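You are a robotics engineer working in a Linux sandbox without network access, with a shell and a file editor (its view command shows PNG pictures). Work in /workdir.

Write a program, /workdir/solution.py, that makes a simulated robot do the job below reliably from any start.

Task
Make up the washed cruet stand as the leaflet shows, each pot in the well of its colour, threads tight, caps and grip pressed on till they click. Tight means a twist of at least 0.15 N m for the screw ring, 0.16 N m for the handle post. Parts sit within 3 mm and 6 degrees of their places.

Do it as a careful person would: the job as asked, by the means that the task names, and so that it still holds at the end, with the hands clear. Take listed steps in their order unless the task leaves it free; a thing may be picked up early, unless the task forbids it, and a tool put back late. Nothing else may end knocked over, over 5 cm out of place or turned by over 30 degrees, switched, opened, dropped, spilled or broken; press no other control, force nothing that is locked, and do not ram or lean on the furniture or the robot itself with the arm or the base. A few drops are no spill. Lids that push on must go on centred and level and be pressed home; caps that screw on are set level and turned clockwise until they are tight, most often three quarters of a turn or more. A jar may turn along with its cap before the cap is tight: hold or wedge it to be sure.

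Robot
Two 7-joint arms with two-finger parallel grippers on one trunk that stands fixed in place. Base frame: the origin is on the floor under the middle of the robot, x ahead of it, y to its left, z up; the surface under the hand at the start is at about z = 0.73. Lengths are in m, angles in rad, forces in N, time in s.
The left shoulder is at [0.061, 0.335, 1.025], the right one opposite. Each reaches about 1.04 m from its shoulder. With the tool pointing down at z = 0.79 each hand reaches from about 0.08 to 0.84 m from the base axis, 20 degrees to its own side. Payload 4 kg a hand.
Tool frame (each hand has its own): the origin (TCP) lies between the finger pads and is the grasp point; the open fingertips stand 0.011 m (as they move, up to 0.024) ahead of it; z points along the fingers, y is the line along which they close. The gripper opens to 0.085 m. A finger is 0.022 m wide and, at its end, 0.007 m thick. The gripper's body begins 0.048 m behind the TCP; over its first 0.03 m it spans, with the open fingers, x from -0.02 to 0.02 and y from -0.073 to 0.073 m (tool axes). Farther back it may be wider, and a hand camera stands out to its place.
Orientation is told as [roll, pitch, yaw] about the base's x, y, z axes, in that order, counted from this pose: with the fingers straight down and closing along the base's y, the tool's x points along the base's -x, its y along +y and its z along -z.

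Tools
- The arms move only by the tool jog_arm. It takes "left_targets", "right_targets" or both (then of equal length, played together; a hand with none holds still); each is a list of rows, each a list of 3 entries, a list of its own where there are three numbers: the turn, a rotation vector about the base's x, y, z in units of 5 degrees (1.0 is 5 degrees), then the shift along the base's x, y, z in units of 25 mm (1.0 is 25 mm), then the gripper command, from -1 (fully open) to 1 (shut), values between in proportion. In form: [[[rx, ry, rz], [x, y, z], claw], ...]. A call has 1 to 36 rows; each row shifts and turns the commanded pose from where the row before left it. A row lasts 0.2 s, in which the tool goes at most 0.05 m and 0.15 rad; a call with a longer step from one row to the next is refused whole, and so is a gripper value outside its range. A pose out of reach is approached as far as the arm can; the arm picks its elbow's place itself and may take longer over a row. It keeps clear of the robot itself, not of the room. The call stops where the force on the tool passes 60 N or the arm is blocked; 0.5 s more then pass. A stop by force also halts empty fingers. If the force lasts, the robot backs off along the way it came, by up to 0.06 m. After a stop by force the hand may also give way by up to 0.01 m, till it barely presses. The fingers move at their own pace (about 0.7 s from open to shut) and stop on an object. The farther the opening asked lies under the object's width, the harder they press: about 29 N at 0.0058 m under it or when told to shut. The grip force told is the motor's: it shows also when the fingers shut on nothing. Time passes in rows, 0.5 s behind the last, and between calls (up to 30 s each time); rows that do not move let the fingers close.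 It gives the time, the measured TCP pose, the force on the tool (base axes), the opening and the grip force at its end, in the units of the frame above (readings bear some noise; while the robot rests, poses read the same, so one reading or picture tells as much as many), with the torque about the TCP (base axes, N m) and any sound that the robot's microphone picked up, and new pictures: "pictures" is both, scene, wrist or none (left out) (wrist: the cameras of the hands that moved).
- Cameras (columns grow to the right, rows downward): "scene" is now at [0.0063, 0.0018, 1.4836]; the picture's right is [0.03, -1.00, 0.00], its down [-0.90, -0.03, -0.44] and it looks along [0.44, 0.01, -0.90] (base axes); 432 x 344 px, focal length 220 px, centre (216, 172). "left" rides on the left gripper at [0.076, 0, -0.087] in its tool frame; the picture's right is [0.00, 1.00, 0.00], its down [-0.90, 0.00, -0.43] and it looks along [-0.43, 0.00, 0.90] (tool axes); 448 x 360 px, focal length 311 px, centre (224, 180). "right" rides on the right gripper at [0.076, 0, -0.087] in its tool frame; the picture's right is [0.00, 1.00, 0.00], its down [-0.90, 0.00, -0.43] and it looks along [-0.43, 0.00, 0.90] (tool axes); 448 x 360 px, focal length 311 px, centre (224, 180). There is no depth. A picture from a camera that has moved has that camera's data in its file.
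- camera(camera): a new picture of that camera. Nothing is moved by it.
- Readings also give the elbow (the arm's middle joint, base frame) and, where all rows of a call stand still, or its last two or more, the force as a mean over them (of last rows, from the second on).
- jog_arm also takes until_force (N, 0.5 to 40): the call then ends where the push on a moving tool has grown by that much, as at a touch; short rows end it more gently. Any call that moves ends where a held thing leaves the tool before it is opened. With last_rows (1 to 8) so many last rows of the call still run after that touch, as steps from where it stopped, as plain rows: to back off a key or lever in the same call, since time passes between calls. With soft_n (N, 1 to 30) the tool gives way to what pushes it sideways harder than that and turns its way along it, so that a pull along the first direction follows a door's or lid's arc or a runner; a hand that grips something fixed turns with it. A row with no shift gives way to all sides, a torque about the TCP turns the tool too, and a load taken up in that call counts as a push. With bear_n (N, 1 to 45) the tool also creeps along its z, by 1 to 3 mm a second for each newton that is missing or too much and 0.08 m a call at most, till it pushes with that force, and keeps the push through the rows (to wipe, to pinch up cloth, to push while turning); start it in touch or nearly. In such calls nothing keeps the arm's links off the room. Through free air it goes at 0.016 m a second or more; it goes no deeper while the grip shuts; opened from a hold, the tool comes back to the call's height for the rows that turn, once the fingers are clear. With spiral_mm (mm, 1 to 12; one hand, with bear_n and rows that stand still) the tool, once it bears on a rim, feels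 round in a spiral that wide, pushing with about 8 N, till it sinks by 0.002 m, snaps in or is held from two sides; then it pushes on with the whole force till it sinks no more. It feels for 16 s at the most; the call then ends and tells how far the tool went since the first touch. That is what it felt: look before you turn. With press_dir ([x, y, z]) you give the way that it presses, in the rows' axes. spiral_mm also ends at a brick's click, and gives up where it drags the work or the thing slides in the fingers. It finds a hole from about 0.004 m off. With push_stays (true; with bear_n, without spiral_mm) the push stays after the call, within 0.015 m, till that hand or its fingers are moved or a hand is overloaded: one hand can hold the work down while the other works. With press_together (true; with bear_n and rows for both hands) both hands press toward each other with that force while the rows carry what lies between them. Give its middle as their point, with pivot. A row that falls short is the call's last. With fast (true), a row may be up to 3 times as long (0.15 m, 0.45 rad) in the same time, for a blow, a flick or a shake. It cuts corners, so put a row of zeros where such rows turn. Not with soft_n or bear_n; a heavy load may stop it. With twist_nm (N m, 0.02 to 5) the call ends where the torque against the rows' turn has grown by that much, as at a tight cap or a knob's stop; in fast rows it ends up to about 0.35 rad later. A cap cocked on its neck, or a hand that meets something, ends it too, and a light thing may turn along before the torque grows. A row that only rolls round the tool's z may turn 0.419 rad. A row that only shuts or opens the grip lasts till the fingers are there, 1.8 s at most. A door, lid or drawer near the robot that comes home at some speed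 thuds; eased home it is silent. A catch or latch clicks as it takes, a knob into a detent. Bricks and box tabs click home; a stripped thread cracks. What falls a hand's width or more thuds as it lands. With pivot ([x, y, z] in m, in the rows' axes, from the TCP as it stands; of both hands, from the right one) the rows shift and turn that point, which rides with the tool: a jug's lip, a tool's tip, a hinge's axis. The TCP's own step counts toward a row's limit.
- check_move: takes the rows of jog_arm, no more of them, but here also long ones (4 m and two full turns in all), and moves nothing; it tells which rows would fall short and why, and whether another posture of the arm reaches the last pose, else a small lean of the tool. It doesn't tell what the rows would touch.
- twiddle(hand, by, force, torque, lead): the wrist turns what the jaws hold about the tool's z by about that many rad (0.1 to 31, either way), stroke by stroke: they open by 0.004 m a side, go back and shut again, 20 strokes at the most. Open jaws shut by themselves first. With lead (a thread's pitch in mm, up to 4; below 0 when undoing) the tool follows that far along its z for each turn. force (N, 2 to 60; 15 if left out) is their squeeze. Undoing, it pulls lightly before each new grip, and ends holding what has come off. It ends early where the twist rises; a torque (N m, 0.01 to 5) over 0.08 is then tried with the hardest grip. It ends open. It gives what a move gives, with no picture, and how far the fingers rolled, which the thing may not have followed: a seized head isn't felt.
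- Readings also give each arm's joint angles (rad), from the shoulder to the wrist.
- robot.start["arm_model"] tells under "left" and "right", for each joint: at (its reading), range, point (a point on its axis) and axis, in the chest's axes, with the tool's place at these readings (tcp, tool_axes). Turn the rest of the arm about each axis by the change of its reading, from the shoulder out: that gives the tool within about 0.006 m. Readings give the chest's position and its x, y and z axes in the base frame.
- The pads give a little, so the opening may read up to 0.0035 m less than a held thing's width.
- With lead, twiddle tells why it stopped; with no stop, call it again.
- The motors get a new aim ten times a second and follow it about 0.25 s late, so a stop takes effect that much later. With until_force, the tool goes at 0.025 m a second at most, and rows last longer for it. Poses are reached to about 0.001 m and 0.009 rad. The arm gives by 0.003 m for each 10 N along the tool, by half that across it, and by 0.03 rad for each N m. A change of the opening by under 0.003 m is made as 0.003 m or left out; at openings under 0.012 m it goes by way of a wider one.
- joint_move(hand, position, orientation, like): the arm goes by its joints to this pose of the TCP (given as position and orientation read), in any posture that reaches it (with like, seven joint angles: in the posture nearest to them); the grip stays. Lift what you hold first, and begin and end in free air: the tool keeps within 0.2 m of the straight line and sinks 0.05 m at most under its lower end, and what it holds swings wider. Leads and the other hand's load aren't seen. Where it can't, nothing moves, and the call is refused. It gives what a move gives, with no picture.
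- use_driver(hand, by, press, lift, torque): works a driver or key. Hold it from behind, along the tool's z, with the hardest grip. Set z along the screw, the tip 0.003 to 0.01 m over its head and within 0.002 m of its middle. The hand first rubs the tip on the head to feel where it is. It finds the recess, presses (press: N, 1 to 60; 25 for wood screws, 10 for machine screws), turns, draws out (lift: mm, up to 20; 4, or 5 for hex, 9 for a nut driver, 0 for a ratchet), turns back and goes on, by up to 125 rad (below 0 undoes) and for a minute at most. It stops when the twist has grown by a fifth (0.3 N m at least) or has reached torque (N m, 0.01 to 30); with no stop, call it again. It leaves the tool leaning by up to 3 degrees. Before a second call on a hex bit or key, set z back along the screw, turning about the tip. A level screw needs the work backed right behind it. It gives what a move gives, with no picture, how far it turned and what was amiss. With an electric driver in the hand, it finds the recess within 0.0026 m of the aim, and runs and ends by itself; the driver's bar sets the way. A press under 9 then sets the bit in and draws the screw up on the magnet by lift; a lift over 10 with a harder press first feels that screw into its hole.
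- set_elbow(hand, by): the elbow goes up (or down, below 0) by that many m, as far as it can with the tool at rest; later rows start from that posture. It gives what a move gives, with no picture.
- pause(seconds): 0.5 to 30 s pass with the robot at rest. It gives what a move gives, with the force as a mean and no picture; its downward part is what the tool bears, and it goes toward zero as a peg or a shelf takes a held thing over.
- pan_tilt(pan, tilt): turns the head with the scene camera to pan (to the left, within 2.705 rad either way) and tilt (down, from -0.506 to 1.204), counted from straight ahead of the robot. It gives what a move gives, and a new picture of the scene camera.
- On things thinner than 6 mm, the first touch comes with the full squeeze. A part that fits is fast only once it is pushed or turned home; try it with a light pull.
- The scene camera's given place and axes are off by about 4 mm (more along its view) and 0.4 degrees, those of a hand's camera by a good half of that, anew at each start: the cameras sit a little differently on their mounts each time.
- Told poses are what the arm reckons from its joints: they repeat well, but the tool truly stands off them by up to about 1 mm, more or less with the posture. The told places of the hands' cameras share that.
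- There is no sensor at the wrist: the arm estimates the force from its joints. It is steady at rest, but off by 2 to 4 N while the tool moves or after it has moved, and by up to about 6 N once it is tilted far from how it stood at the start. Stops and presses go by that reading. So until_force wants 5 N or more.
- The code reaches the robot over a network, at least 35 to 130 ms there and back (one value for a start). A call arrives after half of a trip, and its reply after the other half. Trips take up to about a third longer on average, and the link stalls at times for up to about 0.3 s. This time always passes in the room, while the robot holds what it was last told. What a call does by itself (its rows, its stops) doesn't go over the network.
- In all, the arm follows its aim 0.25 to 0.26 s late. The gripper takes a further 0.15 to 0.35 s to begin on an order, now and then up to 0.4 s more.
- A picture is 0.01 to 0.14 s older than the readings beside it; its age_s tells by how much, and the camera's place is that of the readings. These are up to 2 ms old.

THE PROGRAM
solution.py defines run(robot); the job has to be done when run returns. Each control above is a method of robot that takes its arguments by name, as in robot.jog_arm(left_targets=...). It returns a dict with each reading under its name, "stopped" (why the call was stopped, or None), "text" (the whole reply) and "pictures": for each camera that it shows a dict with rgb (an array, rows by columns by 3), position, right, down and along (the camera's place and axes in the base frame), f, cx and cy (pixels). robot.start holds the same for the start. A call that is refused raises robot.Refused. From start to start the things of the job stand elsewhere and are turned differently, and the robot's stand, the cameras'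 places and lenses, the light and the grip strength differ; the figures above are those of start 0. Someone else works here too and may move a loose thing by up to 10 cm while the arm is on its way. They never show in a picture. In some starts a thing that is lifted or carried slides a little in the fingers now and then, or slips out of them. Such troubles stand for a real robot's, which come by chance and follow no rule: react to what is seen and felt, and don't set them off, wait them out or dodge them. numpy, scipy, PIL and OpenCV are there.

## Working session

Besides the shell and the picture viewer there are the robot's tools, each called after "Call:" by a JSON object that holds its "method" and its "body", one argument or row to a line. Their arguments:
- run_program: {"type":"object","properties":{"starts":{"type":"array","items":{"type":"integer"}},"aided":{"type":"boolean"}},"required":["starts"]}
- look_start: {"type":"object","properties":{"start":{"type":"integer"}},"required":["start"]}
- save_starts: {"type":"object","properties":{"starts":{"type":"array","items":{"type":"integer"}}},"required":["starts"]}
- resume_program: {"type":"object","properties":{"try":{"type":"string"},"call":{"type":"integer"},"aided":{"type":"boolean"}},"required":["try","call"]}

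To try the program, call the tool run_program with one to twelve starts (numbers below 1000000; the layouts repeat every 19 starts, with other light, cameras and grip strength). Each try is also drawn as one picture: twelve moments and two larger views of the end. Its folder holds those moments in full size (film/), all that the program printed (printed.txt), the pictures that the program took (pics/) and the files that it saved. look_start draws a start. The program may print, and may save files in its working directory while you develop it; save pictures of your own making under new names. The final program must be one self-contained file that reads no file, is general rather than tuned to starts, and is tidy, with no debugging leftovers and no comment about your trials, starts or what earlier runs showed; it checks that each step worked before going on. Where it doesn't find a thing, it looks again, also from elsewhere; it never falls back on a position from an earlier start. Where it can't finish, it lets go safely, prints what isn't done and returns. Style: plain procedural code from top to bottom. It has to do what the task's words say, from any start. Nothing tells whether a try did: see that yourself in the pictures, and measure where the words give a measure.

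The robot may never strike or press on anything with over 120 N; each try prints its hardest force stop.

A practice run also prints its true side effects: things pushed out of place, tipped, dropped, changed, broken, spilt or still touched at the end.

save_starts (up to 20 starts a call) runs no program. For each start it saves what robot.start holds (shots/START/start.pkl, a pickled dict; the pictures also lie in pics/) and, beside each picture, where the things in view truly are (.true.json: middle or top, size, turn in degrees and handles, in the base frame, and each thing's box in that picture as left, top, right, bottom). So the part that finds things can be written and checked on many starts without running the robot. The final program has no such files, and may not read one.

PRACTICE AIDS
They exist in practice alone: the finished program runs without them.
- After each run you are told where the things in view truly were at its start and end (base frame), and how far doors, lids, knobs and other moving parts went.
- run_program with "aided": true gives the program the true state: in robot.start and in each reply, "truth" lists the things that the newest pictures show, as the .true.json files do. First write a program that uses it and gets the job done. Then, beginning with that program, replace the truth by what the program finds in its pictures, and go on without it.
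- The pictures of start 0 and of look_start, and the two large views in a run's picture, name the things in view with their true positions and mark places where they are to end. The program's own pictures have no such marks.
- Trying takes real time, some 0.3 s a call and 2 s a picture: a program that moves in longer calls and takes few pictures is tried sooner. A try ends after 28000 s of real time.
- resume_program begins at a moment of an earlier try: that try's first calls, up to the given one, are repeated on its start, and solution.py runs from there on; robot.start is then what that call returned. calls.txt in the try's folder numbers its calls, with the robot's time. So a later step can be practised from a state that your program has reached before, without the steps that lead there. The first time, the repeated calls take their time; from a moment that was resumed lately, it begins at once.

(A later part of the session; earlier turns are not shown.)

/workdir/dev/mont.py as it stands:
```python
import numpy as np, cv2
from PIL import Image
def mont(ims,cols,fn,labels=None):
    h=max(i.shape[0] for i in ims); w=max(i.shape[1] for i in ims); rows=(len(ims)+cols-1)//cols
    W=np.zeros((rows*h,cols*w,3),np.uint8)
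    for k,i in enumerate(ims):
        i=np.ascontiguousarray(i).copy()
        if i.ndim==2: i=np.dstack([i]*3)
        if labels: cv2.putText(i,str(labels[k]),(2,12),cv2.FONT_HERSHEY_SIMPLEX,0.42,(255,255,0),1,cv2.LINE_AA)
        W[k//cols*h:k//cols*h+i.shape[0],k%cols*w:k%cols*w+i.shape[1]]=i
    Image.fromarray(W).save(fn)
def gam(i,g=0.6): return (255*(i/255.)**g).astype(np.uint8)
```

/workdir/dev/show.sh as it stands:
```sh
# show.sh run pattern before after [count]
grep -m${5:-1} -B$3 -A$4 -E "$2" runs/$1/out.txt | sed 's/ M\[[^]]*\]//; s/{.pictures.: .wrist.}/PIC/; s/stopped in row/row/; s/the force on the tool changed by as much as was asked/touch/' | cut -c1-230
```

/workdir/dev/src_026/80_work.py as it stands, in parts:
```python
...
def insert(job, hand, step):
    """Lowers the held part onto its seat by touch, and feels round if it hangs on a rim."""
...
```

Call:
{"method": "run_program", "body": {
  "starts": [114,115,116,117,118,119,120,121,122,123],
  "aided": false
}}

```text
start 114: the program ran to its end; ended at 1292 s after 447 calls; force stops 0; side effects: none; picture: runs/026_start114/film.png
truly, at the start (base frame, m): cruet tray middle [0.47, -0.01, 0.755], turned -90.0 degrees; brown cruet middle [0.326, 0.097, 0.783], turned -77.0 degrees; pourer middle [0.51, 0.257, 0.754], turned -16.0 degrees; green cruet middle [0.368, 0.298, 0.783], turned -173.0 degrees; white shaker middle [0.667, -0.353, 0.75], turned 86.0 degrees; sifter middle [0.347, -0.209, 0.745], turned -110.0 degrees; blue shaker middle [0.301, -0.309, 0.771], turned -134.0 degrees; sifter middle [0.632, -0.412, 0.742], turned -39.0 degrees; red chilli pot middle [0.514, 0.44, 0.76], turned 0.0 degrees; steel liner middle [0.539, 0.197, 0.764], turned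 94.0 degrees; red lid middle [0.349, 0.461, 0.749], turned -16.0 degrees; yellow toothpick pot middle [0.366, -0.312, 0.768], turned -85.0 degrees; dust cap middle [0.598, 0.395, 0.757], turned 85.0 degrees; dust cap middle [0.283, 0.398, 0.757], turned -118.0 degrees; screw ring middle [0.283, -0.231, 0.748], turned 131.0 degrees; screw ring middle [0.474, -0.444, 0.748], turned 18.0 degrees
truly, at the end (base frame, m): cruet tray middle [0.47, -0.01, 0.755], turned -90.0 degrees; brown cruet middle [0.511, 0.075, 0.801], turned -77.0 degrees; green cruet middle [0.508, -0.095, 0.801], turned -173.0 degrees; white shaker middle [0.43, 0.099, 0.789], turned -155.0 degrees; blue shaker middle [0.431, 0.028, 0.789], turned -81.0 degrees; red chilli pot middle [0.43, -0.114, 0.778], turned -20.0 degrees; steel liner middle [0.429, -0.113, 0.787], turned 96.0 degrees; red lid middle [0.429, -0.113, 0.82], turned -48.0 degrees; yellow toothpick pot middle [0.43, -0.039, 0.786], turned -85.0 degrees; dust cap middle [0.508, -0.095, 0.855], turned 84.0 degrees; dust cap middle [0.511, 0.075, 0.855], turned -131.0 degrees; screw ring middle [0.431, 0.028, 0.823], turned -141.0 degrees; screw ring middle [0.43, 0.099, 0.823], turned 62.0 degrees; yellow cap middle [0.43, -0.039, 0.814], turned 51.0 degrees; handle post middle [0.51, -0.01, 0.83], turned -90.0 degrees; wooden grip middle [0.51, -0.01, 0.91], turned -148.0 degrees
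trouble: the shaker needs another hold
the cruet stand is made up

start 115: the program ran to its end; ended at 1327 s after 454 calls; force stops 0; side effects: none; picture: runs/026_start115/film.png
truly, at the start (base frame, m): cruet tray middle [0.624, -0.025, 0.755], turned -75.0 degrees; brown cruet middle [0.502, 0.272, 0.783], turned 67.0 degrees; pourer middle [0.609, 0.237, 0.754], turned 95.0 degrees; green cruet middle [0.671, 0.231, 0.783], turned 119.0 degrees; pourer middle [0.395, 0.252, 0.754], turned -178.0 degrees; white shaker middle [0.425, -0.125, 0.771], turned -114.0 degrees; sifter middle [0.382, -0.239, 0.745], turned 167.0 degrees; blue shaker middle [0.391, -0.368, 0.771], turned -162.0 degrees; sifter middle [0.481, -0.24, 0.745], turned 12.0 degrees; red chilli pot middle [0.722, 0.393, 0.76], turned -171.0 degrees; steel liner middle [0.674, 0.306, 0.764], turned 113.0 degrees; red lid middle [0.495, 0.445, 0.752], turned 33.0 degrees; yellow toothpick pot middle [0.635, -0.464, 0.768], turned -39.0 degrees; dust cap middle [0.615, 0.437, 0.757], turned -90.0 degrees; dust cap middle [0.416, 0.081, 0.757], turned 43.0 degrees; screw ring middle [0.649, -0.29, 0.748], turned 51.0 degrees
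truly, at the end (base frame, m): cruet tray middle [0.625, -0.024, 0.755], turned -75.0 degrees; brown cruet middle [0.643, 0.068, 0.801], turned 97.0 degrees; green cruet middle [0.686, -0.096, 0.801], turned 119.0 degrees; white shaker middle [0.56, 0.071, 0.789], turned -27.0 degrees; blue shaker middle [0.577, 0.003, 0.789], turned -46.0 degrees; red chilli pot middle [0.614, -0.135, 0.778], turned 79.0 degrees; red lid middle [0.614, -0.135, 0.82], turned 3.0 degrees; yellow toothpick pot middle [0.595, -0.063, 0.786], turned -39.0 degrees; dust cap middle [0.643, 0.068, 0.855], turned -121.0 degrees; dust cap middle [0.686, -0.096, 0.855], turned 43.0 degrees; screw ring middle [0.577, 0.003, 0.823], turned 136.0 degrees; screw ring middle [0.56, 0.071, 0.823], turned 66.0 degrees; yellow cap middle [0.595, -0.063, 0.814], turned 137.0 degrees; handle post middle [0.664, -0.014, 0.83], turned -91.0 degrees; wooden grip middle [0.664, -0.014, 0.91], turned -116.0 degrees
the cruet stand is made up

start 116: the program ran to its end; ended at 1103 s after 379 calls; force stops 0; side effects: none; picture: runs/026_start116/film.png
truly, at the start (base frame, m): cruet tray middle [0.479, -0.069, 0.755], turned -95.0 degrees; brown cruet middle [0.578, 0.203, 0.783], turned -14.0 degrees; pourer middle [0.569, 0.134, 0.754], turned 143.0 degrees; green cruet middle [0.47, 0.397, 0.783], turned -85.0 degrees; pourer middle [0.482, 0.34, 0.754], turned -78.0 degrees; white shaker middle [0.5, -0.444, 0.771], turned -113.0 degrees; sifter middle [0.386, -0.516, 0.745], turned -34.0 degrees; blue shaker middle [0.602, -0.467, 0.771], turned -19.0 degrees; sifter middle [0.622, -0.287, 0.745], turned -4.0 degrees; red chilli pot middle [0.569, 0.356, 0.76],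 turned -84.0 degrees; steel liner middle [0.317, 0.388, 0.764], turned 74.0 degrees; red lid middle [0.351, 0.289, 0.752], turned 143.0 degrees; yellow toothpick pot middle [0.612, -0.112, 0.768], turned 36.0 degrees; dust cap middle [0.519, 0.132, 0.757], turned -174.0 degrees; dust cap middle [0.293, 0.138, 0.757], turned 105.0 degrees; screw ring middle [0.327, -0.123, 0.748], turned -131.0 degrees
truly, at the end (base frame, m): cruet tray middle [0.479, -0.069, 0.755], turned -95.0 degrees; brown cruet middle [0.526, 0.012, 0.801], turned -18.0 degrees; green cruet middle [0.511, -0.157, 0.801], turned -95.0 degrees; white shaker middle [0.449, 0.043, 0.789], turned -45.0 degrees; blue shaker middle [0.444, -0.028, 0.789], turned 37.0 degrees; sifter middle [0.443, -0.028, 0.822], turned 86.0 degrees; red chilli pot middle [0.431, -0.169, 0.778], turned -84.0 degrees; steel liner middle [0.431, -0.169, 0.787], turned 73.0 degrees; red lid middle [0.431, -0.169, 0.82], turned 142.0 degrees; yellow toothpick pot middle [0.437, -0.095, 0.786], turned 37.0 degrees; dust cap middle [0.511, -0.157, 0.855], turned -173.0 degrees; dust cap middle [0.526, 0.012, 0.855], turned 103.0 degrees; screw ring middle [0.444, -0.028, 0.823], turned -88.0 degrees; screw ring middle [0.449, 0.043, 0.823], turned 147.0 degrees; yellow cap middle [0.437, -0.095, 0.814], turned 169.0 degrees; handle post middle [0.519, -0.072, 0.83], turned -91.0 degrees
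trouble: the left hand was stopped: stopped in row 10 (left hand): the held thing left the tool; the commanded pose is now the measured one
the cruet stand is made up

start 117: the program ran to its end; ended at 1273 s after 437 calls; force stops 0; side effects: none; picture: runs/026_start117/film.png
truly, at the start (base frame, m): cruet tray middle [0.47, -0.06, 0.755], turned -90.0 degrees; brown cruet middle [0.381, 0.21, 0.783], turned 35.0 degrees; pourer middle [0.291, 0.276, 0.754], turned 29.0 degrees; green cruet middle [0.43, 0.467, 0.753], turned 1.0 degrees; pourer middle [0.293, 0.048, 0.754], turned -18.0 degrees; white shaker middle [0.603, -0.174, 0.771], turned -60.0 degrees; sifter middle [0.62, -0.424, 0.745], turned -57.0 degrees; blue shaker middle [0.462, -0.268, 0.771], turned 103.0 degrees; sifter middle [0.335, -0.109, 0.745], turned 24.0 degrees; red chilli pot middle [0.538, 0.305, 0.76], turned -48.0 degrees; steel liner middle [0.461, 0.248, 0.764], turned 179.0 degrees; red lid middle [0.361, 0.41, 0.749], turned 136.0 degrees; yellow toothpick pot middle [0.556, -0.567, 0.747], turned 6.0 degrees; dust cap middle [0.357, 0.314, 0.757], turned 43.0 degrees; dust cap middle [0.284, 0.165, 0.757], turned 81.0 degrees; screw ring middle [0.5, -0.405, 0.748], turned -110.0 degrees
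truly, at the end (base frame, m): cruet tray middle [0.471, -0.059, 0.755], turned -91.0 degrees; brown cruet middle [0.513, 0.026, 0.801], turned 67.0 degrees; green cruet middle [0.511, -0.144, 0.801], turned -42.0 degrees; white shaker middle [0.433, 0.05, 0.789], turned 20.0 degrees; blue shaker middle [0.432, -0.019, 0.789], turned 175.0 degrees; sifter middle [0.432, -0.019, 0.822], turned 104.0 degrees; red chilli pot middle [0.431, -0.162, 0.778], turned -98.0 degrees; steel liner middle [0.431, -0.163, 0.787], turned -179.0 degrees; red lid middle [0.431, -0.162, 0.82], turned 103.0 degrees; yellow toothpick pot middle [0.431, -0.088, 0.786], turned -136.0 degrees; dust cap middle [0.513, 0.026, 0.855], turned 43.0 degrees; dust cap middle [0.511, -0.144, 0.855], turned 81.0 degrees; screw ring middle [0.433, 0.05, 0.823], turned -51.0 degrees; screw ring middle [0.432, -0.019, 0.823], turned -158.0 degrees; yellow cap middle [0.431, -0.088, 0.814], turned -165.0 degrees; handle post middle [0.511, -0.059, 0.83], turned -91.0 degrees
trouble: the cruet needs another hold
trouble: the cruet needs another hold
the cruet stand is made up

start 118: the program ran to its end; ended at 1273 s after 438 calls; force stops 0; side effects: none; picture: runs/026_start118/film.png
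truly, at the start (base frame, m): cruet tray middle [0.437, 0.164, 0.755], turned 94.0 degrees; brown cruet middle [0.484, 0.571, 0.783], turned -9.0 degrees; green cruet middle [0.504, 0.479, 0.783], turned -119.0 degrees; pourer middle [0.571, 0.283, 0.754], turned 129.0 degrees; white shaker middle [0.624, -0.249, 0.75], turned 86.0 degrees; sifter middle [0.434, -0.028, 0.745], turned 82.0 degrees; blue shaker middle [0.327, -0.082, 0.771], turned -165.0 degrees; sifter middle [0.296, -0.274, 0.745], turned -135.0 degrees; red chilli pot middle [0.43, 0.373, 0.76], turned 129.0 degrees; steel liner middle [0.279, 0.299, 0.764], turned 159.0 degrees; red lid middle [0.268, 0.516, 0.752], turned 25.0 degrees; yellow toothpick pot middle [0.539, -0.358, 0.747], turned 180.0 degrees; dust cap middle [0.281, 0.227, 0.757], turned 28.0 degrees; dust cap middle [0.358, 0.589, 0.757], turned 67.0 degrees; screw ring middle [0.263, 0.138, 0.748], turned 155.0 degrees; screw ring middle [0.42, -0.193, 0.748], turned -147.0 degrees
truly, at the end (base frame, m): cruet tray middle [0.438, 0.165, 0.755], turned 94.0 degrees; brown cruet middle [0.404, 0.078, 0.801], turned -6.0 degrees; green cruet middle [0.393, 0.247, 0.801], turned -118.0 degrees; white shaker middle [0.484, 0.061, 0.789], turned 150.0 degrees; sifter middle [0.48, 0.13, 0.822], turned 147.0 degrees; blue shaker middle [0.48, 0.131, 0.789], turned -99.0 degrees; red chilli pot middle [0.471, 0.271, 0.778], turned 129.0 degrees; steel liner middle [0.471, 0.271, 0.787], turned 159.0 degrees; red lid middle [0.47, 0.271, 0.82], turned 7.0 degrees; yellow toothpick pot middle [0.475, 0.198, 0.786], turned -161.0 degrees; dust cap middle [0.393, 0.247, 0.855], turned 28.0 degrees; dust cap middle [0.404, 0.078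, 0.855], turned 19.0 degrees; screw ring middle [0.48, 0.131, 0.823], turned -177.0 degrees; screw ring middle [0.484, 0.061, 0.823], turned -92.0 degrees; handle post middle [0.398, 0.162, 0.83], turned -86.0 degrees; wooden grip middle [0.398, 0.162, 0.91], turned -4.0 degrees
trouble: the cap needs another hold
trouble: the cap needs another hold
the cruet stand is made up

start 119: the program ran to its end; ended at 1226 s after 421 calls; force stops 0; side effects: none; picture: runs/026_start119/film.png
truly, at the start (base frame, m): cruet tray middle [0.557, 0.078, 0.755], turned -25.0 degrees; brown cruet middle [0.515, 0.267, 0.783], turned -3.0 degrees; pourer middle [0.599, 0.449, 0.754], turned 41.0 degrees; green cruet middle [0.687, 0.33, 0.783], turned -115.0 degrees; white shaker middle [0.59, -0.153, 0.771], turned -177.0 degrees; sifter middle [0.733, -0.389, 0.742], turned -160.0 degrees; blue shaker middle [0.501, -0.411, 0.771], turned -61.0 degrees; sifter middle [0.598, -0.429, 0.741], turned -166.0 degrees; red chilli pot middle [0.679, 0.463, 0.76], turned -80.0 degrees; steel liner middle [0.539, 0.476, 0.764], turned 68.0 degrees; red lid middle [0.529, 0.361, 0.752], turned 85.0 degrees; yellow toothpick pot middle [0.66, -0.106, 0.768], turned -20.0 degrees; dust cap middle [0.433, 0.286, 0.757], turned -48.0 degrees; dust cap middle [0.44, 0.378, 0.757], turned 117.0 degrees; screw ring middle [0.409, -0.363, 0.748], turned -12.0 degrees; screw ring middle [0.647, -0.237, 0.748], turned -178.0 degrees
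truly, at the end (base frame, m): cruet tray middle [0.558, 0.079, 0.755], turned -26.0 degrees; brown cruet middle [0.5, 0.151, 0.801], turned -14.0 degrees; green cruet middle [0.653, 0.078, 0.801], turned -115.0 degrees; white shaker middle [0.444, 0.091, 0.789], turned -101.0 degrees; sifter middle [0.507, 0.06, 0.822], turned -135.0 degrees; blue shaker middle [0.507, 0.061, 0.789], turned 33.0 degrees; sifter middle [0.443, 0.091, 0.822], turned 171.0 degrees; red chilli pot middle [0.635, -0.002, 0.778], turned -80.0 degrees; steel liner middle [0.636, -0.002, 0.787], turned 48.0 degrees; red lid middle [0.636, -0.002, 0.82], turned 85.0 degrees; yellow toothpick pot middle [0.568, 0.03, 0.786], turned -1.0 degrees; dust cap middle [0.653, 0.078, 0.855], turned -68.0 degrees; dust cap middle [0.5, 0.151, 0.855], turned 118.0 degrees; screw ring middle [0.444, 0.091, 0.823], turned 21.0 degrees; screw ring middle [0.507, 0.061, 0.823], turned -125.0 degrees; yellow cap middle [0.568, 0.03, 0.814], turned 36.0 degrees
trouble: the sifter needs another hold
the cruet stand is made up

start 120: the program ran to its end; ended at 1245 s after 425 calls; force stops 0; side effects: none; picture: runs/026_start120/film.png
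truly, at the start (base frame, m): cruet tray middle [0.47, 0.04, 0.755], turned -90.0 degrees; brown cruet middle [0.416, 0.486, 0.783], turned -169.0 degrees; pourer middle [0.453, 0.387, 0.754], turned 120.0 degrees; green cruet middle [0.692, 0.389, 0.753], turned 87.0 degrees; pourer middle [0.589, 0.091, 0.754], turned -149.0 degrees; white shaker middle [0.615, -0.139, 0.771], turned 81.0 degrees; sifter middle [0.483, -0.426, 0.742], turned -174.0 degrees; blue shaker middle [0.623, -0.226, 0.771], turned 176.0 degrees; sifter middle [0.534, -0.406, 0.745], turned 121.0 degrees; red chilli pot middle [0.562, 0.498, 0.76], turned -173.0 degrees; steel liner middle [0.351, 0.322, 0.764], turned -40.0 degrees; red lid middle [0.415, 0.255, 0.752], turned -2.0 degrees; yellow toothpick pot middle [0.596, -0.016, 0.768], turned -2.0 degrees; dust cap middle [0.309, 0.089, 0.757], turned -149.0 degrees; dust cap middle [0.286, 0.281, 0.757], turned 107.0 degrees; screw ring middle [0.53, -0.259, 0.748], turned 111.0 degrees
truly, at the end (base frame, m): cruet tray middle [0.47, 0.04, 0.755], turned -90.0 degrees; brown cruet middle [0.511, 0.126, 0.801], turned -168.0 degrees; pourer middle [0.51, 0.126, 0.852], turned 120.0 degrees; green cruet middle [0.51, -0.046, 0.801], turned 7.0 degrees; pourer middle [0.51, -0.046, 0.852], turned -150.0 degrees; white shaker middle [0.431, 0.149, 0.789], turned 157.0 degrees; sifter middle [0.431, 0.149, 0.822], turned 18.0 degrees; blue shaker middle [0.432, 0.079, 0.789], turned -89.0 degrees; sifter middle [0.432, 0.079, 0.822], turned -129.0 degrees; red chilli pot middle [0.431, -0.063, 0.778], turned 117.0 degrees; steel liner middle [0.431, -0.063, 0.787], turned -39.0 degrees; red lid middle [0.43, -0.063, 0.82],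 turned -2.0 degrees; yellow toothpick pot middle [0.43, 0.011, 0.786], turned -1.0 degrees; dust cap middle [0.51, -0.046, 0.855], turned -151.0 degrees; dust cap middle [0.511, 0.126, 0.855], turned 108.0 degrees; screw ring middle [0.431, 0.149, 0.823], turned 168.0 degrees
trouble: the sifter needs another hold
trouble: the sifter needs another hold
the cruet stand is made up

start 121: the program ran to its end; ended at 1149 s after 401 calls; force stops 0; side effects: none; picture: runs/026_start121/film.png
truly, at the start (base frame, m): cruet tray middle [0.42, 0.09, 0.755], turned -90.0 degrees; brown cruet middle [0.291, 0.088, 0.783], turned 159.0 degrees; pourer middle [0.511, 0.32, 0.754], turned 77.0 degrees; green cruet middle [0.51, 0.39, 0.783], turned -90.0 degrees; pourer middle [0.306, 0.441, 0.754], turned -34.0 degrees; white shaker middle [0.275, -0.133, 0.771], turned -109.0 degrees; sifter middle [0.41, -0.24, 0.745], turned 145.0 degrees; blue shaker middle [0.245, -0.201, 0.771], turned 111.0 degrees; sifter middle [0.346, -0.162, 0.745], turned 167.0 degrees; red chilli pot middle [0.464, 0.481, 0.76], turned 116.0 degrees; steel liner middle [0.381, 0.507, 0.764], turned -13.0 degrees; red lid middle [0.289, 0.315, 0.752], turned 1.0 degrees; yellow toothpick pot middle [0.547, -0.292, 0.768], turned 178.0 degrees; dust cap middle [0.269, 0.202, 0.757], turned -133.0 degrees; dust cap middle [0.232, 0.524, 0.757], turned -92.0 degrees; screw ring middle [0.261, -0.03, 0.748], turned -139.0 degrees
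truly, at the end (base frame, m): cruet tray middle [0.422, 0.09, 0.755], turned -90.0 degrees; brown cruet middle [0.462, 0.175, 0.801], turned 158.0 degrees; green cruet middle [0.462, 0.004, 0.801], turned -94.0 degrees; white shaker middle [0.383, 0.199, 0.789], turned -37.0 degrees; sifter middle [0.383, 0.199, 0.822], turned -141.0 degrees; blue shaker middle [0.383, 0.128, 0.789], turned 173.0 degrees; sifter middle [0.384, 0.128, 0.822], turned -132.0 degrees; red chilli pot middle [0.382, -0.014, 0.778], turned 124.0 degrees; steel liner middle [0.383, -0.013, 0.787], turned -22.0 degrees; red lid middle [0.382, -0.013, 0.82], turned 2.0 degrees; yellow toothpick pot middle [0.382, 0.06, 0.786], turned -161.0 degrees; dust cap middle [0.462, 0.004, 0.855], turned -133.0 degrees; dust cap middle [0.462, 0.175, 0.855], turned -93.0 degrees; screw ring middle [0.383, 0.128, 0.823], turned -88.0 degrees; screw ring middle [0.383, 0.199, 0.823], turned -116.0 degrees; yellow cap middle [0.382, 0.06, 0.814], turned 28.0 degrees
trouble: the left hand was stopped: stopped in row 5 (left hand): the held thing left the tool; the commanded pose is now the measured one
the cruet stand is made up

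start 122: the program ran to its end; ended at 1110 s after 382 calls; force stops 0; side effects: none; picture: runs/026_start122/film.png
truly, at the start (base frame, m): cruet tray middle [0.42, -0.01, 0.755], turned -90.0 degrees; brown cruet middle [0.315, 0.272, 0.783], turned 72.0 degrees; pourer middle [0.522, 0.399, 0.754], turned -87.0 degrees; green cruet middle [0.559, 0.313, 0.783], turned 70.0 degrees; pourer middle [0.57, 0.413, 0.754], turned 76.0 degrees; white shaker middle [0.57, -0.344, 0.771], turned 82.0 degrees; sifter middle [0.55, -0.097, 0.745], turned -11.0 degrees; blue shaker middle [0.555, -0.469, 0.771], turned -163.0 degrees; sifter middle [0.324, -0.302, 0.745], turned -122.0 degrees; red chilli pot middle [0.446, 0.365, 0.76], turned -1.0 degrees; steel liner middle [0.407, 0.252, 0.764], turned 81.0 degrees; red lid middle [0.337, 0.187, 0.752], turned -112.0 degrees; yellow toothpick pot middle [0.368, -0.466, 0.768], turned -107.0 degrees; dust cap middle [0.392, 0.449, 0.757], turned -107.0 degrees; dust cap middle [0.353, 0.395, 0.757], turned 98.0 degrees; screw ring middle [0.55, -0.277, 0.748], turned -87.0 degrees
truly, at the end (base frame, m): cruet tray middle [0.421, -0.009, 0.755], turned -90.0 degrees; brown cruet middle [0.461, 0.075, 0.801], turned 71.0 degrees; green cruet middle [0.461, -0.094, 0.801], turned 70.0 degrees; white shaker middle [0.381, 0.1, 0.789], turned 149.0 degrees; sifter middle [0.382, 0.029, 0.822], turned 55.0 degrees; blue shaker middle [0.382, 0.029, 0.789], turned -107.0 degrees; red chilli pot middle [0.381, -0.113, 0.778], turned -1.0 degrees; red lid middle [0.381, -0.113, 0.82], turned -111.0 degrees; yellow toothpick pot middle [0.381, -0.04, 0.786], turned 165.0 degrees; dust cap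 middle [0.461, 0.075, 0.855], turned -108.0 degrees; dust cap middle [0.461, -0.094, 0.855], turned 98.0 degrees; screw ring middle [0.381, 0.1, 0.823], turned -34.0 degrees; screw ring middle [0.382, 0.029, 0.823], turned -123.0 degrees; yellow cap middle [0.381, -0.04, 0.814], turned -8.0 degrees; handle post middle [0.461, -0.01, 0.83], turned -90.0 degrees; wooden grip middle [0.461, -0.01, 0.91], turned 84.0 degrees
the cruet stand is made up

start 123: the program ran to its end; ended at 1285 s after 442 calls; force stops 0; side effects: none; picture: runs/026_start123/film.png
truly, at the start (base frame, m): cruet tray middle [0.295, 0.096, 0.755], turned -89.0 degrees; brown cruet middle [0.465, 0.498, 0.783], turned -7.0 degrees; pourer middle [0.548, -0.055, 0.754], turned 0.0 degrees; green cruet middle [0.456, 0.417, 0.783], turned 87.0 degrees; pourer middle [0.562, 0.062, 0.754], turned -107.0 degrees; white shaker middle [0.547, -0.118, 0.771], turned -19.0 degrees; sifter middle [0.418, -0.316, 0.745], turned -105.0 degrees; blue shaker middle [0.39, -0.157, 0.771], turned 6.0 degrees; sifter middle [0.239, -0.104, 0.745], turned -1.0 degrees; red chilli pot middle [0.589, 0.398, 0.757], turned 161.0 degrees; steel liner middle [0.251, 0.511, 0.762], turned 53.0 degrees; red lid middle [0.33, 0.51, 0.749], turned -117.0 degrees; yellow toothpick pot middle [0.318, -0.173, 0.768], turned -4.0 degrees; dust cap middle [0.547, 0.488, 0.757], turned 158.0 degrees; dust cap middle [0.32, 0.305, 0.757], turned 8.0 degrees; screw ring middle [0.374, -0.413, 0.748], turned 108.0 degrees
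truly, at the end (base frame, m): cruet tray middle [0.296, 0.096, 0.755], turned -89.0 degrees; brown cruet middle [0.334, 0.182, 0.801], turned -7.0 degrees; green cruet middle [0.338, 0.011, 0.801], turned 87.0 degrees; white shaker middle [0.254, 0.205, 0.789], turned 56.0 degrees; blue shaker middle [0.256, 0.134, 0.789], turned 70.0 degrees; red chilli pot middle [0.258, -0.008, 0.778], turned 133.0 degrees; steel liner middle [0.259, -0.008, 0.787], turned 16.0 degrees; red lid middle [0.258, -0.008, 0.82], turned -157.0 degrees; yellow toothpick pot middle [0.257, 0.066, 0.786], turned -14.0 degrees; dust cap middle [0.334, 0.182, 0.855], turned 159.0 degrees; dust cap middle [0.338, 0.011, 0.855], turned 10.0 degrees; screw ring middle [0.254, 0.205, 0.823], turned -122.0 degrees; screw ring middle [0.256, 0.134, 0.823], turned -114.0 degrees; yellow cap middle [0.257, 0.066, 0.814], turned -80.0 degrees; handle post middle [0.336, 0.097, 0.83], turned -90.0 degrees; wooden grip middle [0.336, 0.097, 0.91], turned -30.0 degrees
trouble: the shaker needs another hold
trouble: the shaker needs another hold
the cruet stand is made up
```

```bash
cd /workdir; cat dev/rel2.py; ls runs/026_start115
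```

```text
from lib import *
import sys,glob
for d in sorted(g for a in sys.argv[1:] for g in glob.glob(f'runs/{a}*')):
    P=pics(d[5:]); out={}
    for e in P:
        T=e['truth'] or []
        for t in T:
            if 'shaker' in t['name'] and t['centre'][2]>.785:
                for u in T:
                    if u['name']=='screw ring' and np.hypot(*(np.array(u['centre'])-t['centre'])[:2])<.005:
                        o=out.setdefault(t['name'][0],[]); r=(u['yaw']-t['yaw'])%360
                        if u['centre'][2]>.83: o[:]=[r]
                        else: o[1:]=[r]
    print(d[5:],{k:round((v[0]-v[-1]+180)%360-180) for k,v in out.items()})
calls.txt
film
film.png
out.txt
pics
pics.pkl
printed.txt
solution.py
```

View /workdir/runs/026_start116/film.png

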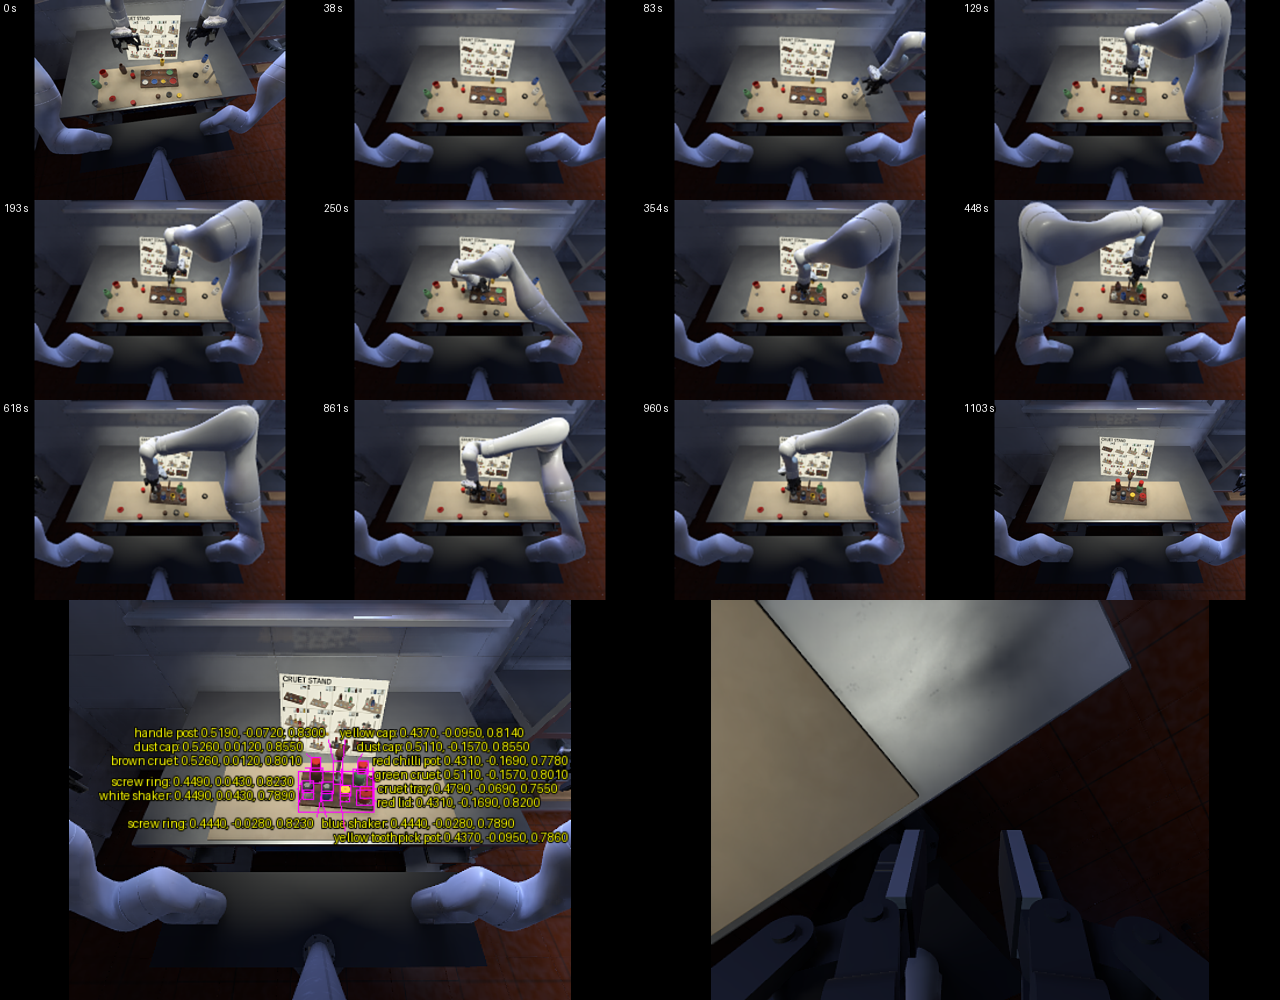

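```bash
cd /workdir && ls runs/026_start114/film | tr '\n' ' '; for s in 117 118 120 123; do echo == $s; grep -v '^   #' runs/026_start$s/out.txt | grep -B3 -A1 -E '!! trouble' | grep -v follow_tray | cut -c1-150 | head -12; done
```

```text
00_0s.png 01_32s.png 02_93s.png 03_139s.png 04_221s.png 05_312s.png 06_434s.png 07_603s.png 08_836s.png 09_979s.png 10_1145s.png 11_1292s.png == 117
 settle: brown cruet [380.6 209.0 738.4] sh 0.43 sc 1.8 tilt 0.0 
 take_stock: gone [] changed ['brown cruet [344.1 248.4 738.1] sh 0.50 sc 2.9 tilt 0.0 by [-36.4 39.4 -0.3]'] 3.2s
 settle: brown cruet [344.2 248.3 738.2] sh 0.50 sc 2.9 tilt 0.0 
!! trouble: the cruet needs another hold
 choose_hold: brown cruet [344.2 248.3 738.2] sh 0.50 sc 2.9 tilt 0.0 right cost 0.0 polar None tool 0 
 take_stock: gone [] changed ['brown cruet [333.6 260.3 737.7] sh 0.43 sc 1.9 tilt 0.0 by [-10.5 12.0 -0.5]'] 1.0s
 settle: brown cruet [333.6 260.4 737.5] sh 0.43 sc 1.9 tilt 0.0 
!! trouble: the cruet needs another hold
 choose_hold: brown cruet [333.6 260.4 737.5] sh 0.43 sc 1.9 tilt 0.0 right cost 0.2 polar None tool 0 
== 118
 settle: yellow cap [577.3 -151.3 737.2] sh 0.65 sc 3.0 tilt 21.9 
 take_stock: gone [] changed ['yellow cap [628.8 -130.6 730.0] sh 0.63 sc 3.4 tilt 0.0 by [51.5 20.6 -7.2]'] 0.5s
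 settle: yellow cap [628.8 -130.6 730.0] sh 0.63 sc 3.4 tilt 0.0 
!! trouble: the cap needs another hold
 choose_hold: yellow cap [628.8 -130.6 730.0] sh 0.63 sc 3.4 tilt 0.0 right cost 0.1 polar None tool 0 
 take_stock: gone [] changed ['yellow cap [647.1 -121.3 730.0] sh 0.76 sc 4.9 tilt 0.0 by [18.3 9.3 0.0]'] 0.4s
 settle: yellow cap [647.1 -121.3 730.0] sh 0.77 sc 4.9 tilt 0.0 
!! trouble: the cap needs another hold
 choose_hold: yellow cap [647.1 -121.3 730.0] sh 0.77 sc 4.9 tilt 0.0 right cost 0.2 polar None tool 0 
== 120
 choose_hold: steel sifter [482.3 -429.6 729.3] sh 0.32 sc 0.4 tilt 0.0 right cost 1.1 polar 0.0 tool 0 
 settle: steel sifter [482.6 -429.9 729.6] sh 0.41 sc 0.8 tilt 0.0 
 settle: steel sifter [481.4 -428.6 734.0] sh 0.45 sc 0.6 tilt 9.3 
!! trouble: the sifter needs another hold
 settle: steel sifter [482.8 -423.2 736.2] sh 0.49 sc 0.8 tilt 37.0 
 choose_hold: steel sifter [482.8 -423.2 736.2] sh 0.49 sc 0.8 tilt 37.0 right cost 1.1 polar 0.0 tool 17 
 take_stock: gone ['lid'] changed [] 0.9s
 settle: steel sifter [482.2 -427.0 736.9] sh 0.50 sc 1.0 tilt 25.9 
!! trouble: the sifter needs another hold
 settle: steel sifter [482.2 -427.2 737.1] sh 0.51 sc 1.0 tilt 25.3 
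== 123
 settle: white shaker [547.2 -118.6 737.9] sh 0.45 sc 1.9 tilt 0.0 
 take_stock: gone [] changed ['white shaker [506.4 -164.2 737.8] sh 0.33 sc 0.8 tilt 0.0 by [-40.8 -45.6 -0.1]'] 3.9s
 settle: white shaker [506.3 -164.1 737.8] sh 0.33 sc 0.9 tilt 0.0 
!! trouble: the shaker needs another hold
 choose_hold: white shaker [506.3 -164.1 737.8] sh 0.33 sc 0.9 tilt 0.0 right cost 0.0 polar None tool 0 
 take_stock: gone [] changed ['white shaker [492.7 -182.4 738.0] sh 0.55 sc 3.6 tilt 0.0 by [-13.6 -18.3 0.2]'] 3.1s
 settle: white shaker [492.7 -182.4 738.0] sh 0.55 sc 3.6 tilt 0.0 
!! trouble: the shaker needs another hold
 choose_hold: white shaker [492.7 -182.4 738.0] sh 0.55 sc 3.6 tilt 0.0 right cost 0.0 polar None tool 0 
```

```bash
cd /workdir && for s in 116 121; do echo == $s; bash dev/show.sh 026_start$s 'held thing left' 4 14 1 | cut -c1-170; done
```

```text
== 116
   #177 524s come_down  l n5 p[0.4809 0.3392 0.8125] o[-0.004 0.0 -2.62] F[-1.1 -1.1 5.2] w40.0 q[-0.0 0.6 -0.0 1.9 0.0 0.6 -0.5] PIC 
 settle: steel pourer [481.0 339.9 738.0] sh 0.63 sc 2.8 tilt 0.0 
   #178 528s pick_up  l n9 p[0.4807 0.3393 0.7714] o[-0.004 0.0 -2.62] F[-2.3 -0.7 3.2] w40.0 q[-0.0 0.7 -0.0 1.9 0.0 0.5 -0.5] {'until_force': 8} 
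   #179 530s pick_up  l n1 p[0.4807 0.3391 0.7715] o[-0.004 0.0 -2.62] F[-2.1 -0.6 3.5] w25.5 q[-0.0 0.7 -0.0 1.9 0.0 0.5 -0.5]  
   #180 532s line_up  l n14 p[0.5027 0.1729 0.9586] o[-0.007 0.002 -2.618] F[-0.5 -2.0 1.7] w0.0 q[0.3 0.5 -0.1 1.6 0.0 1.1 -0.9] PIC ['heard: thud', 'row 10 (left hand):
!! trouble: the left hand was stopped: row 10 (left hand): the held thing left the tool; the commanded pose is now the measured one
   #181 533s empty_hands  l n3 p[0.5031 0.1727 0.9583] o[-0.007 0.002 -2.618] F[-1.6 -2.4 1.6] w0.0 q[0.3 0.5 -0.1 1.6 0.0 1.1 -0.9]  
   #182 535s view_of  l n2 p[0.5032 0.1727 0.9584] o[-0.005 0.001 -2.616] F[-1.5 -2.3 1.6] w84.8 q[0.3 0.5 -0.1 1.6 0.0 1.1 -0.9]  
   #183 536s view_of  l n4 p[0.536 0.2025 0.9485] o[-0.007 0.004 -2.395] F[-2.7 -3.0 2.0] w84.8 q[0.3 0.5 0.0 1.5 0.0 1.1 -1.0] PIC 
   #184 541s view_of  l n18 p[0.5092 0.1278 0.9477] o[-0.007 0.002 1.688] F[-2.1 -2.0 3.2] w84.8 q[0.1 0.6 -0.5 1.5 0.3 1.2 0.8] PIC 
 take_stock: gone [] changed ['steel pourer [498.3 230.3 739.2] sh 0.58 sc 2.9 tilt 0.0 by False'] 1.2s
 choose_hold: steel pourer [498.3 230.3 739.2] sh 0.58 sc 2.9 tilt 0.0 left cost 0.0 polar None tool 0 
   #185 544s pick_up  l n5 p[0.498 0.2305 0.9487] o[-0.004 0.0 1.742] F[-1.0 -1.9 2.4] w40.0 q[-0.1 0.5 -0.5 1.6 0.3 1.1 0.9] PIC 
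 settle: steel pourer [498.4 230.2 739.7] sh 0.56 sc 2.8 tilt 0.0 
   #186 546s come_down  l n5 p[0.4982 0.2301 0.8141] o[-0.002 -0.002 1.742] F[-1.2 -1.7 1.7] w40.0 q[-0.1 0.7 -0.4 1.8 0.4 0.7 0.8] PIC 
 settle: steel pourer [498.4 230.2 739.6] sh 0.54 sc 2.6 tilt 0.0 
   #187 551s pick_up  l n9 p[0.4982 0.2301 0.7726] o[-0.002 -0.002 1.742] F[-2.7 -2.4 2.7] w40.0 q[-0.0 0.8 -0.4 1.8 0.5 0.6 0.8] {'until_force': 8} 
   #188 552s pick_up  l n1 p[0.4983 0.2301 0.7728] o[-0.002 -0.002 1.751] F[-3.1 -2.3 2.9] w25.3 q[-0.0 0.8 -0.4 1.8 0.5 0.6 0.8]  
   #189 555s line_up  l n12 p[0.5256 0.0116 0.9578] o[-0.002 -0.002 1.741] F[-2.9 -2.4 2.1] w25.3 q[0.4 0.7 -0.5 1.2 0.3 1.3 0.6] PIC 
== 121
   #129 406s come_down  l n4 p[0.4635 0.4802 0.8246] o[0.001 0.0 -2.447] F[-0.3 -0.5 -3.4] w66.4 q[-0.3 0.6 0.0 1.9 -0.0 0.7 -0.3] PIC 
 settle: red chilli pot [463.7 480.9 737.7] sh 0.54 sc 3.5 tilt 0.0 
   #130 410s pick_up  l n9 p[0.4634 0.4804 0.7842] o[0.002 -0.002 -2.447] F[-1.9 2.0 -3.1] w66.4 q[-0.3 0.7 0.0 1.9 -0.0 0.6 -0.3] {'until_force': 8} 
   #131 412s pick_up  l n1 p[0.4636 0.4803 0.7847] o[0.002 0.0 -2.447] F[-1.1 2.0 -2.3] w52.0 q[-0.3 0.7 0.0 1.9 -0.0 0.6 -0.3]  
   #132 414s line_up  l n18 p[0.4637 0.4803 0.9368] o[0.0 -0.002 -2.447] F[0.6 1.2 -1.3] w21.1 q[-0.3 0.4 0.0 1.7 -0.0 1.0 -0.3] PIC ['row 5 (left hand): the held thing l
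!! trouble: the left hand was stopped: row 5 (left hand): the held thing left the tool; the commanded pose is now the measured one
   #133 415s empty_hands  l n3 p[0.4638 0.4803 0.9369] o[0.0 -0.002 -2.447] F[1.1 0.6 -1.0] w0.0 q[-0.3 0.4 0.0 1.7 -0.0 1.0 -0.3]  
   #134 417s view_of  l n2 p[0.4637 0.4804 0.9481] o[0.0 0.0 -2.445] F[-1.2 1.2 0.0] w85.1 q[-0.3 0.4 0.0 1.7 -0.0 1.0 -0.3]  
   #135 419s view_of  l n8 p[0.4696 0.524 0.9483] o[0.004 0.0 -1.697] F[0.2 -0.4 -1.9] w85.1 q[-0.3 0.4 0.2 1.6 -0.1 1.1 -0.9] PIC 
   #136 423s view_of  l n18 p[0.497 0.4499 0.9478] o[0.0 0.004 2.384] F[-0.1 0.2 -3.7] w85.1 q[-0.5 0.5 -0.3 1.6 0.1 1.1 0.9] PIC 
 take_stock: gone [] changed ['red chilli pot [460.7 483.2 737.1] sh 0.62 sc 4.1 tilt 0.0 by False'] 4.3s
 choose_hold: red chilli pot [460.7 483.2 737.1] sh 0.62 sc 4.1 tilt 0.0 left cost 0.0 polar None tool 0 
   #137 430s pick_up  l n4 p[0.4602 0.4835 0.948] o[0.0 0.002 2.44] F[-2.9 -1.7 -3.4] w66.4 q[-0.6 0.4 -0.3 1.7 0.1 1.0 1.0] PIC 
 settle: red chilli pot [460.8 483.5 737.0] sh 0.57 sc 4.2 tilt 0.0 
   #138 432s come_down  l n4 p[0.4613 0.4838 0.8237] o[0.002 0.002 2.44] F[-1.0 -0.8 -2.0] w66.4 q[-0.5 0.6 -0.2 1.9 0.2 0.7 0.9] PIC 
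 settle: red chilli pot [461.0 483.5 737.4] sh 0.57 sc 4.1 tilt 0.0 
   #139 436s pick_up  l n9 p[0.4609 0.4838 0.784] o[0.0 0.002 2.44] F[-0.9 0.2 -1.7] w66.4 q[-0.5 0.7 -0.2 1.9 0.2 0.6 0.9] {'until_force': 8} 
   #140 438s pick_up  l n1 p[0.4606 0.4837 0.7838] o[0.002 0.002 2.44] F[-0.5 -0.8 -2.5] w51.5 q[-0.5 0.7 -0.2 1.9 0.2 0.6 0.9]  
   #141 442s line_up  l n18 p[0.3807 -0.0145 0.9713] o[0.002 0.0 2.616] F[-1.0 0.6 -3.3] w51.5 q[0.5 0.5 -0.5 1.5 0.2 1.2 -0.5] PIC 
```

```bash
cd /workdir && cat > dev/ends.py <<'E'
import sys,glob,cv2,numpy as np
sys.path.insert(0,'/workdir/dev')
from mont import mont,gam
ims=[];L=[]
for d in sorted(g for a in sys.argv[1:] for g in glob.glob(f'runs/{a}*')):
    im=cv2.imread(sorted(glob.glob(d+'/film/*.png'))[-1])[...,::-1]; h,w=im.shape[:2]
    c=im[int(.22*h):int(.72*h),int(.15*w):int(.85*w)]
    ims.append(gam(cv2.resize(c,(440,250),interpolation=cv2.INTER_CUBIC),.8)); L.append(d[5:])
mont(ims,3,'view/ends.png',L)
E
rm -f view/*.png; python3 dev/ends.py 026
```

```text
(no output)
```

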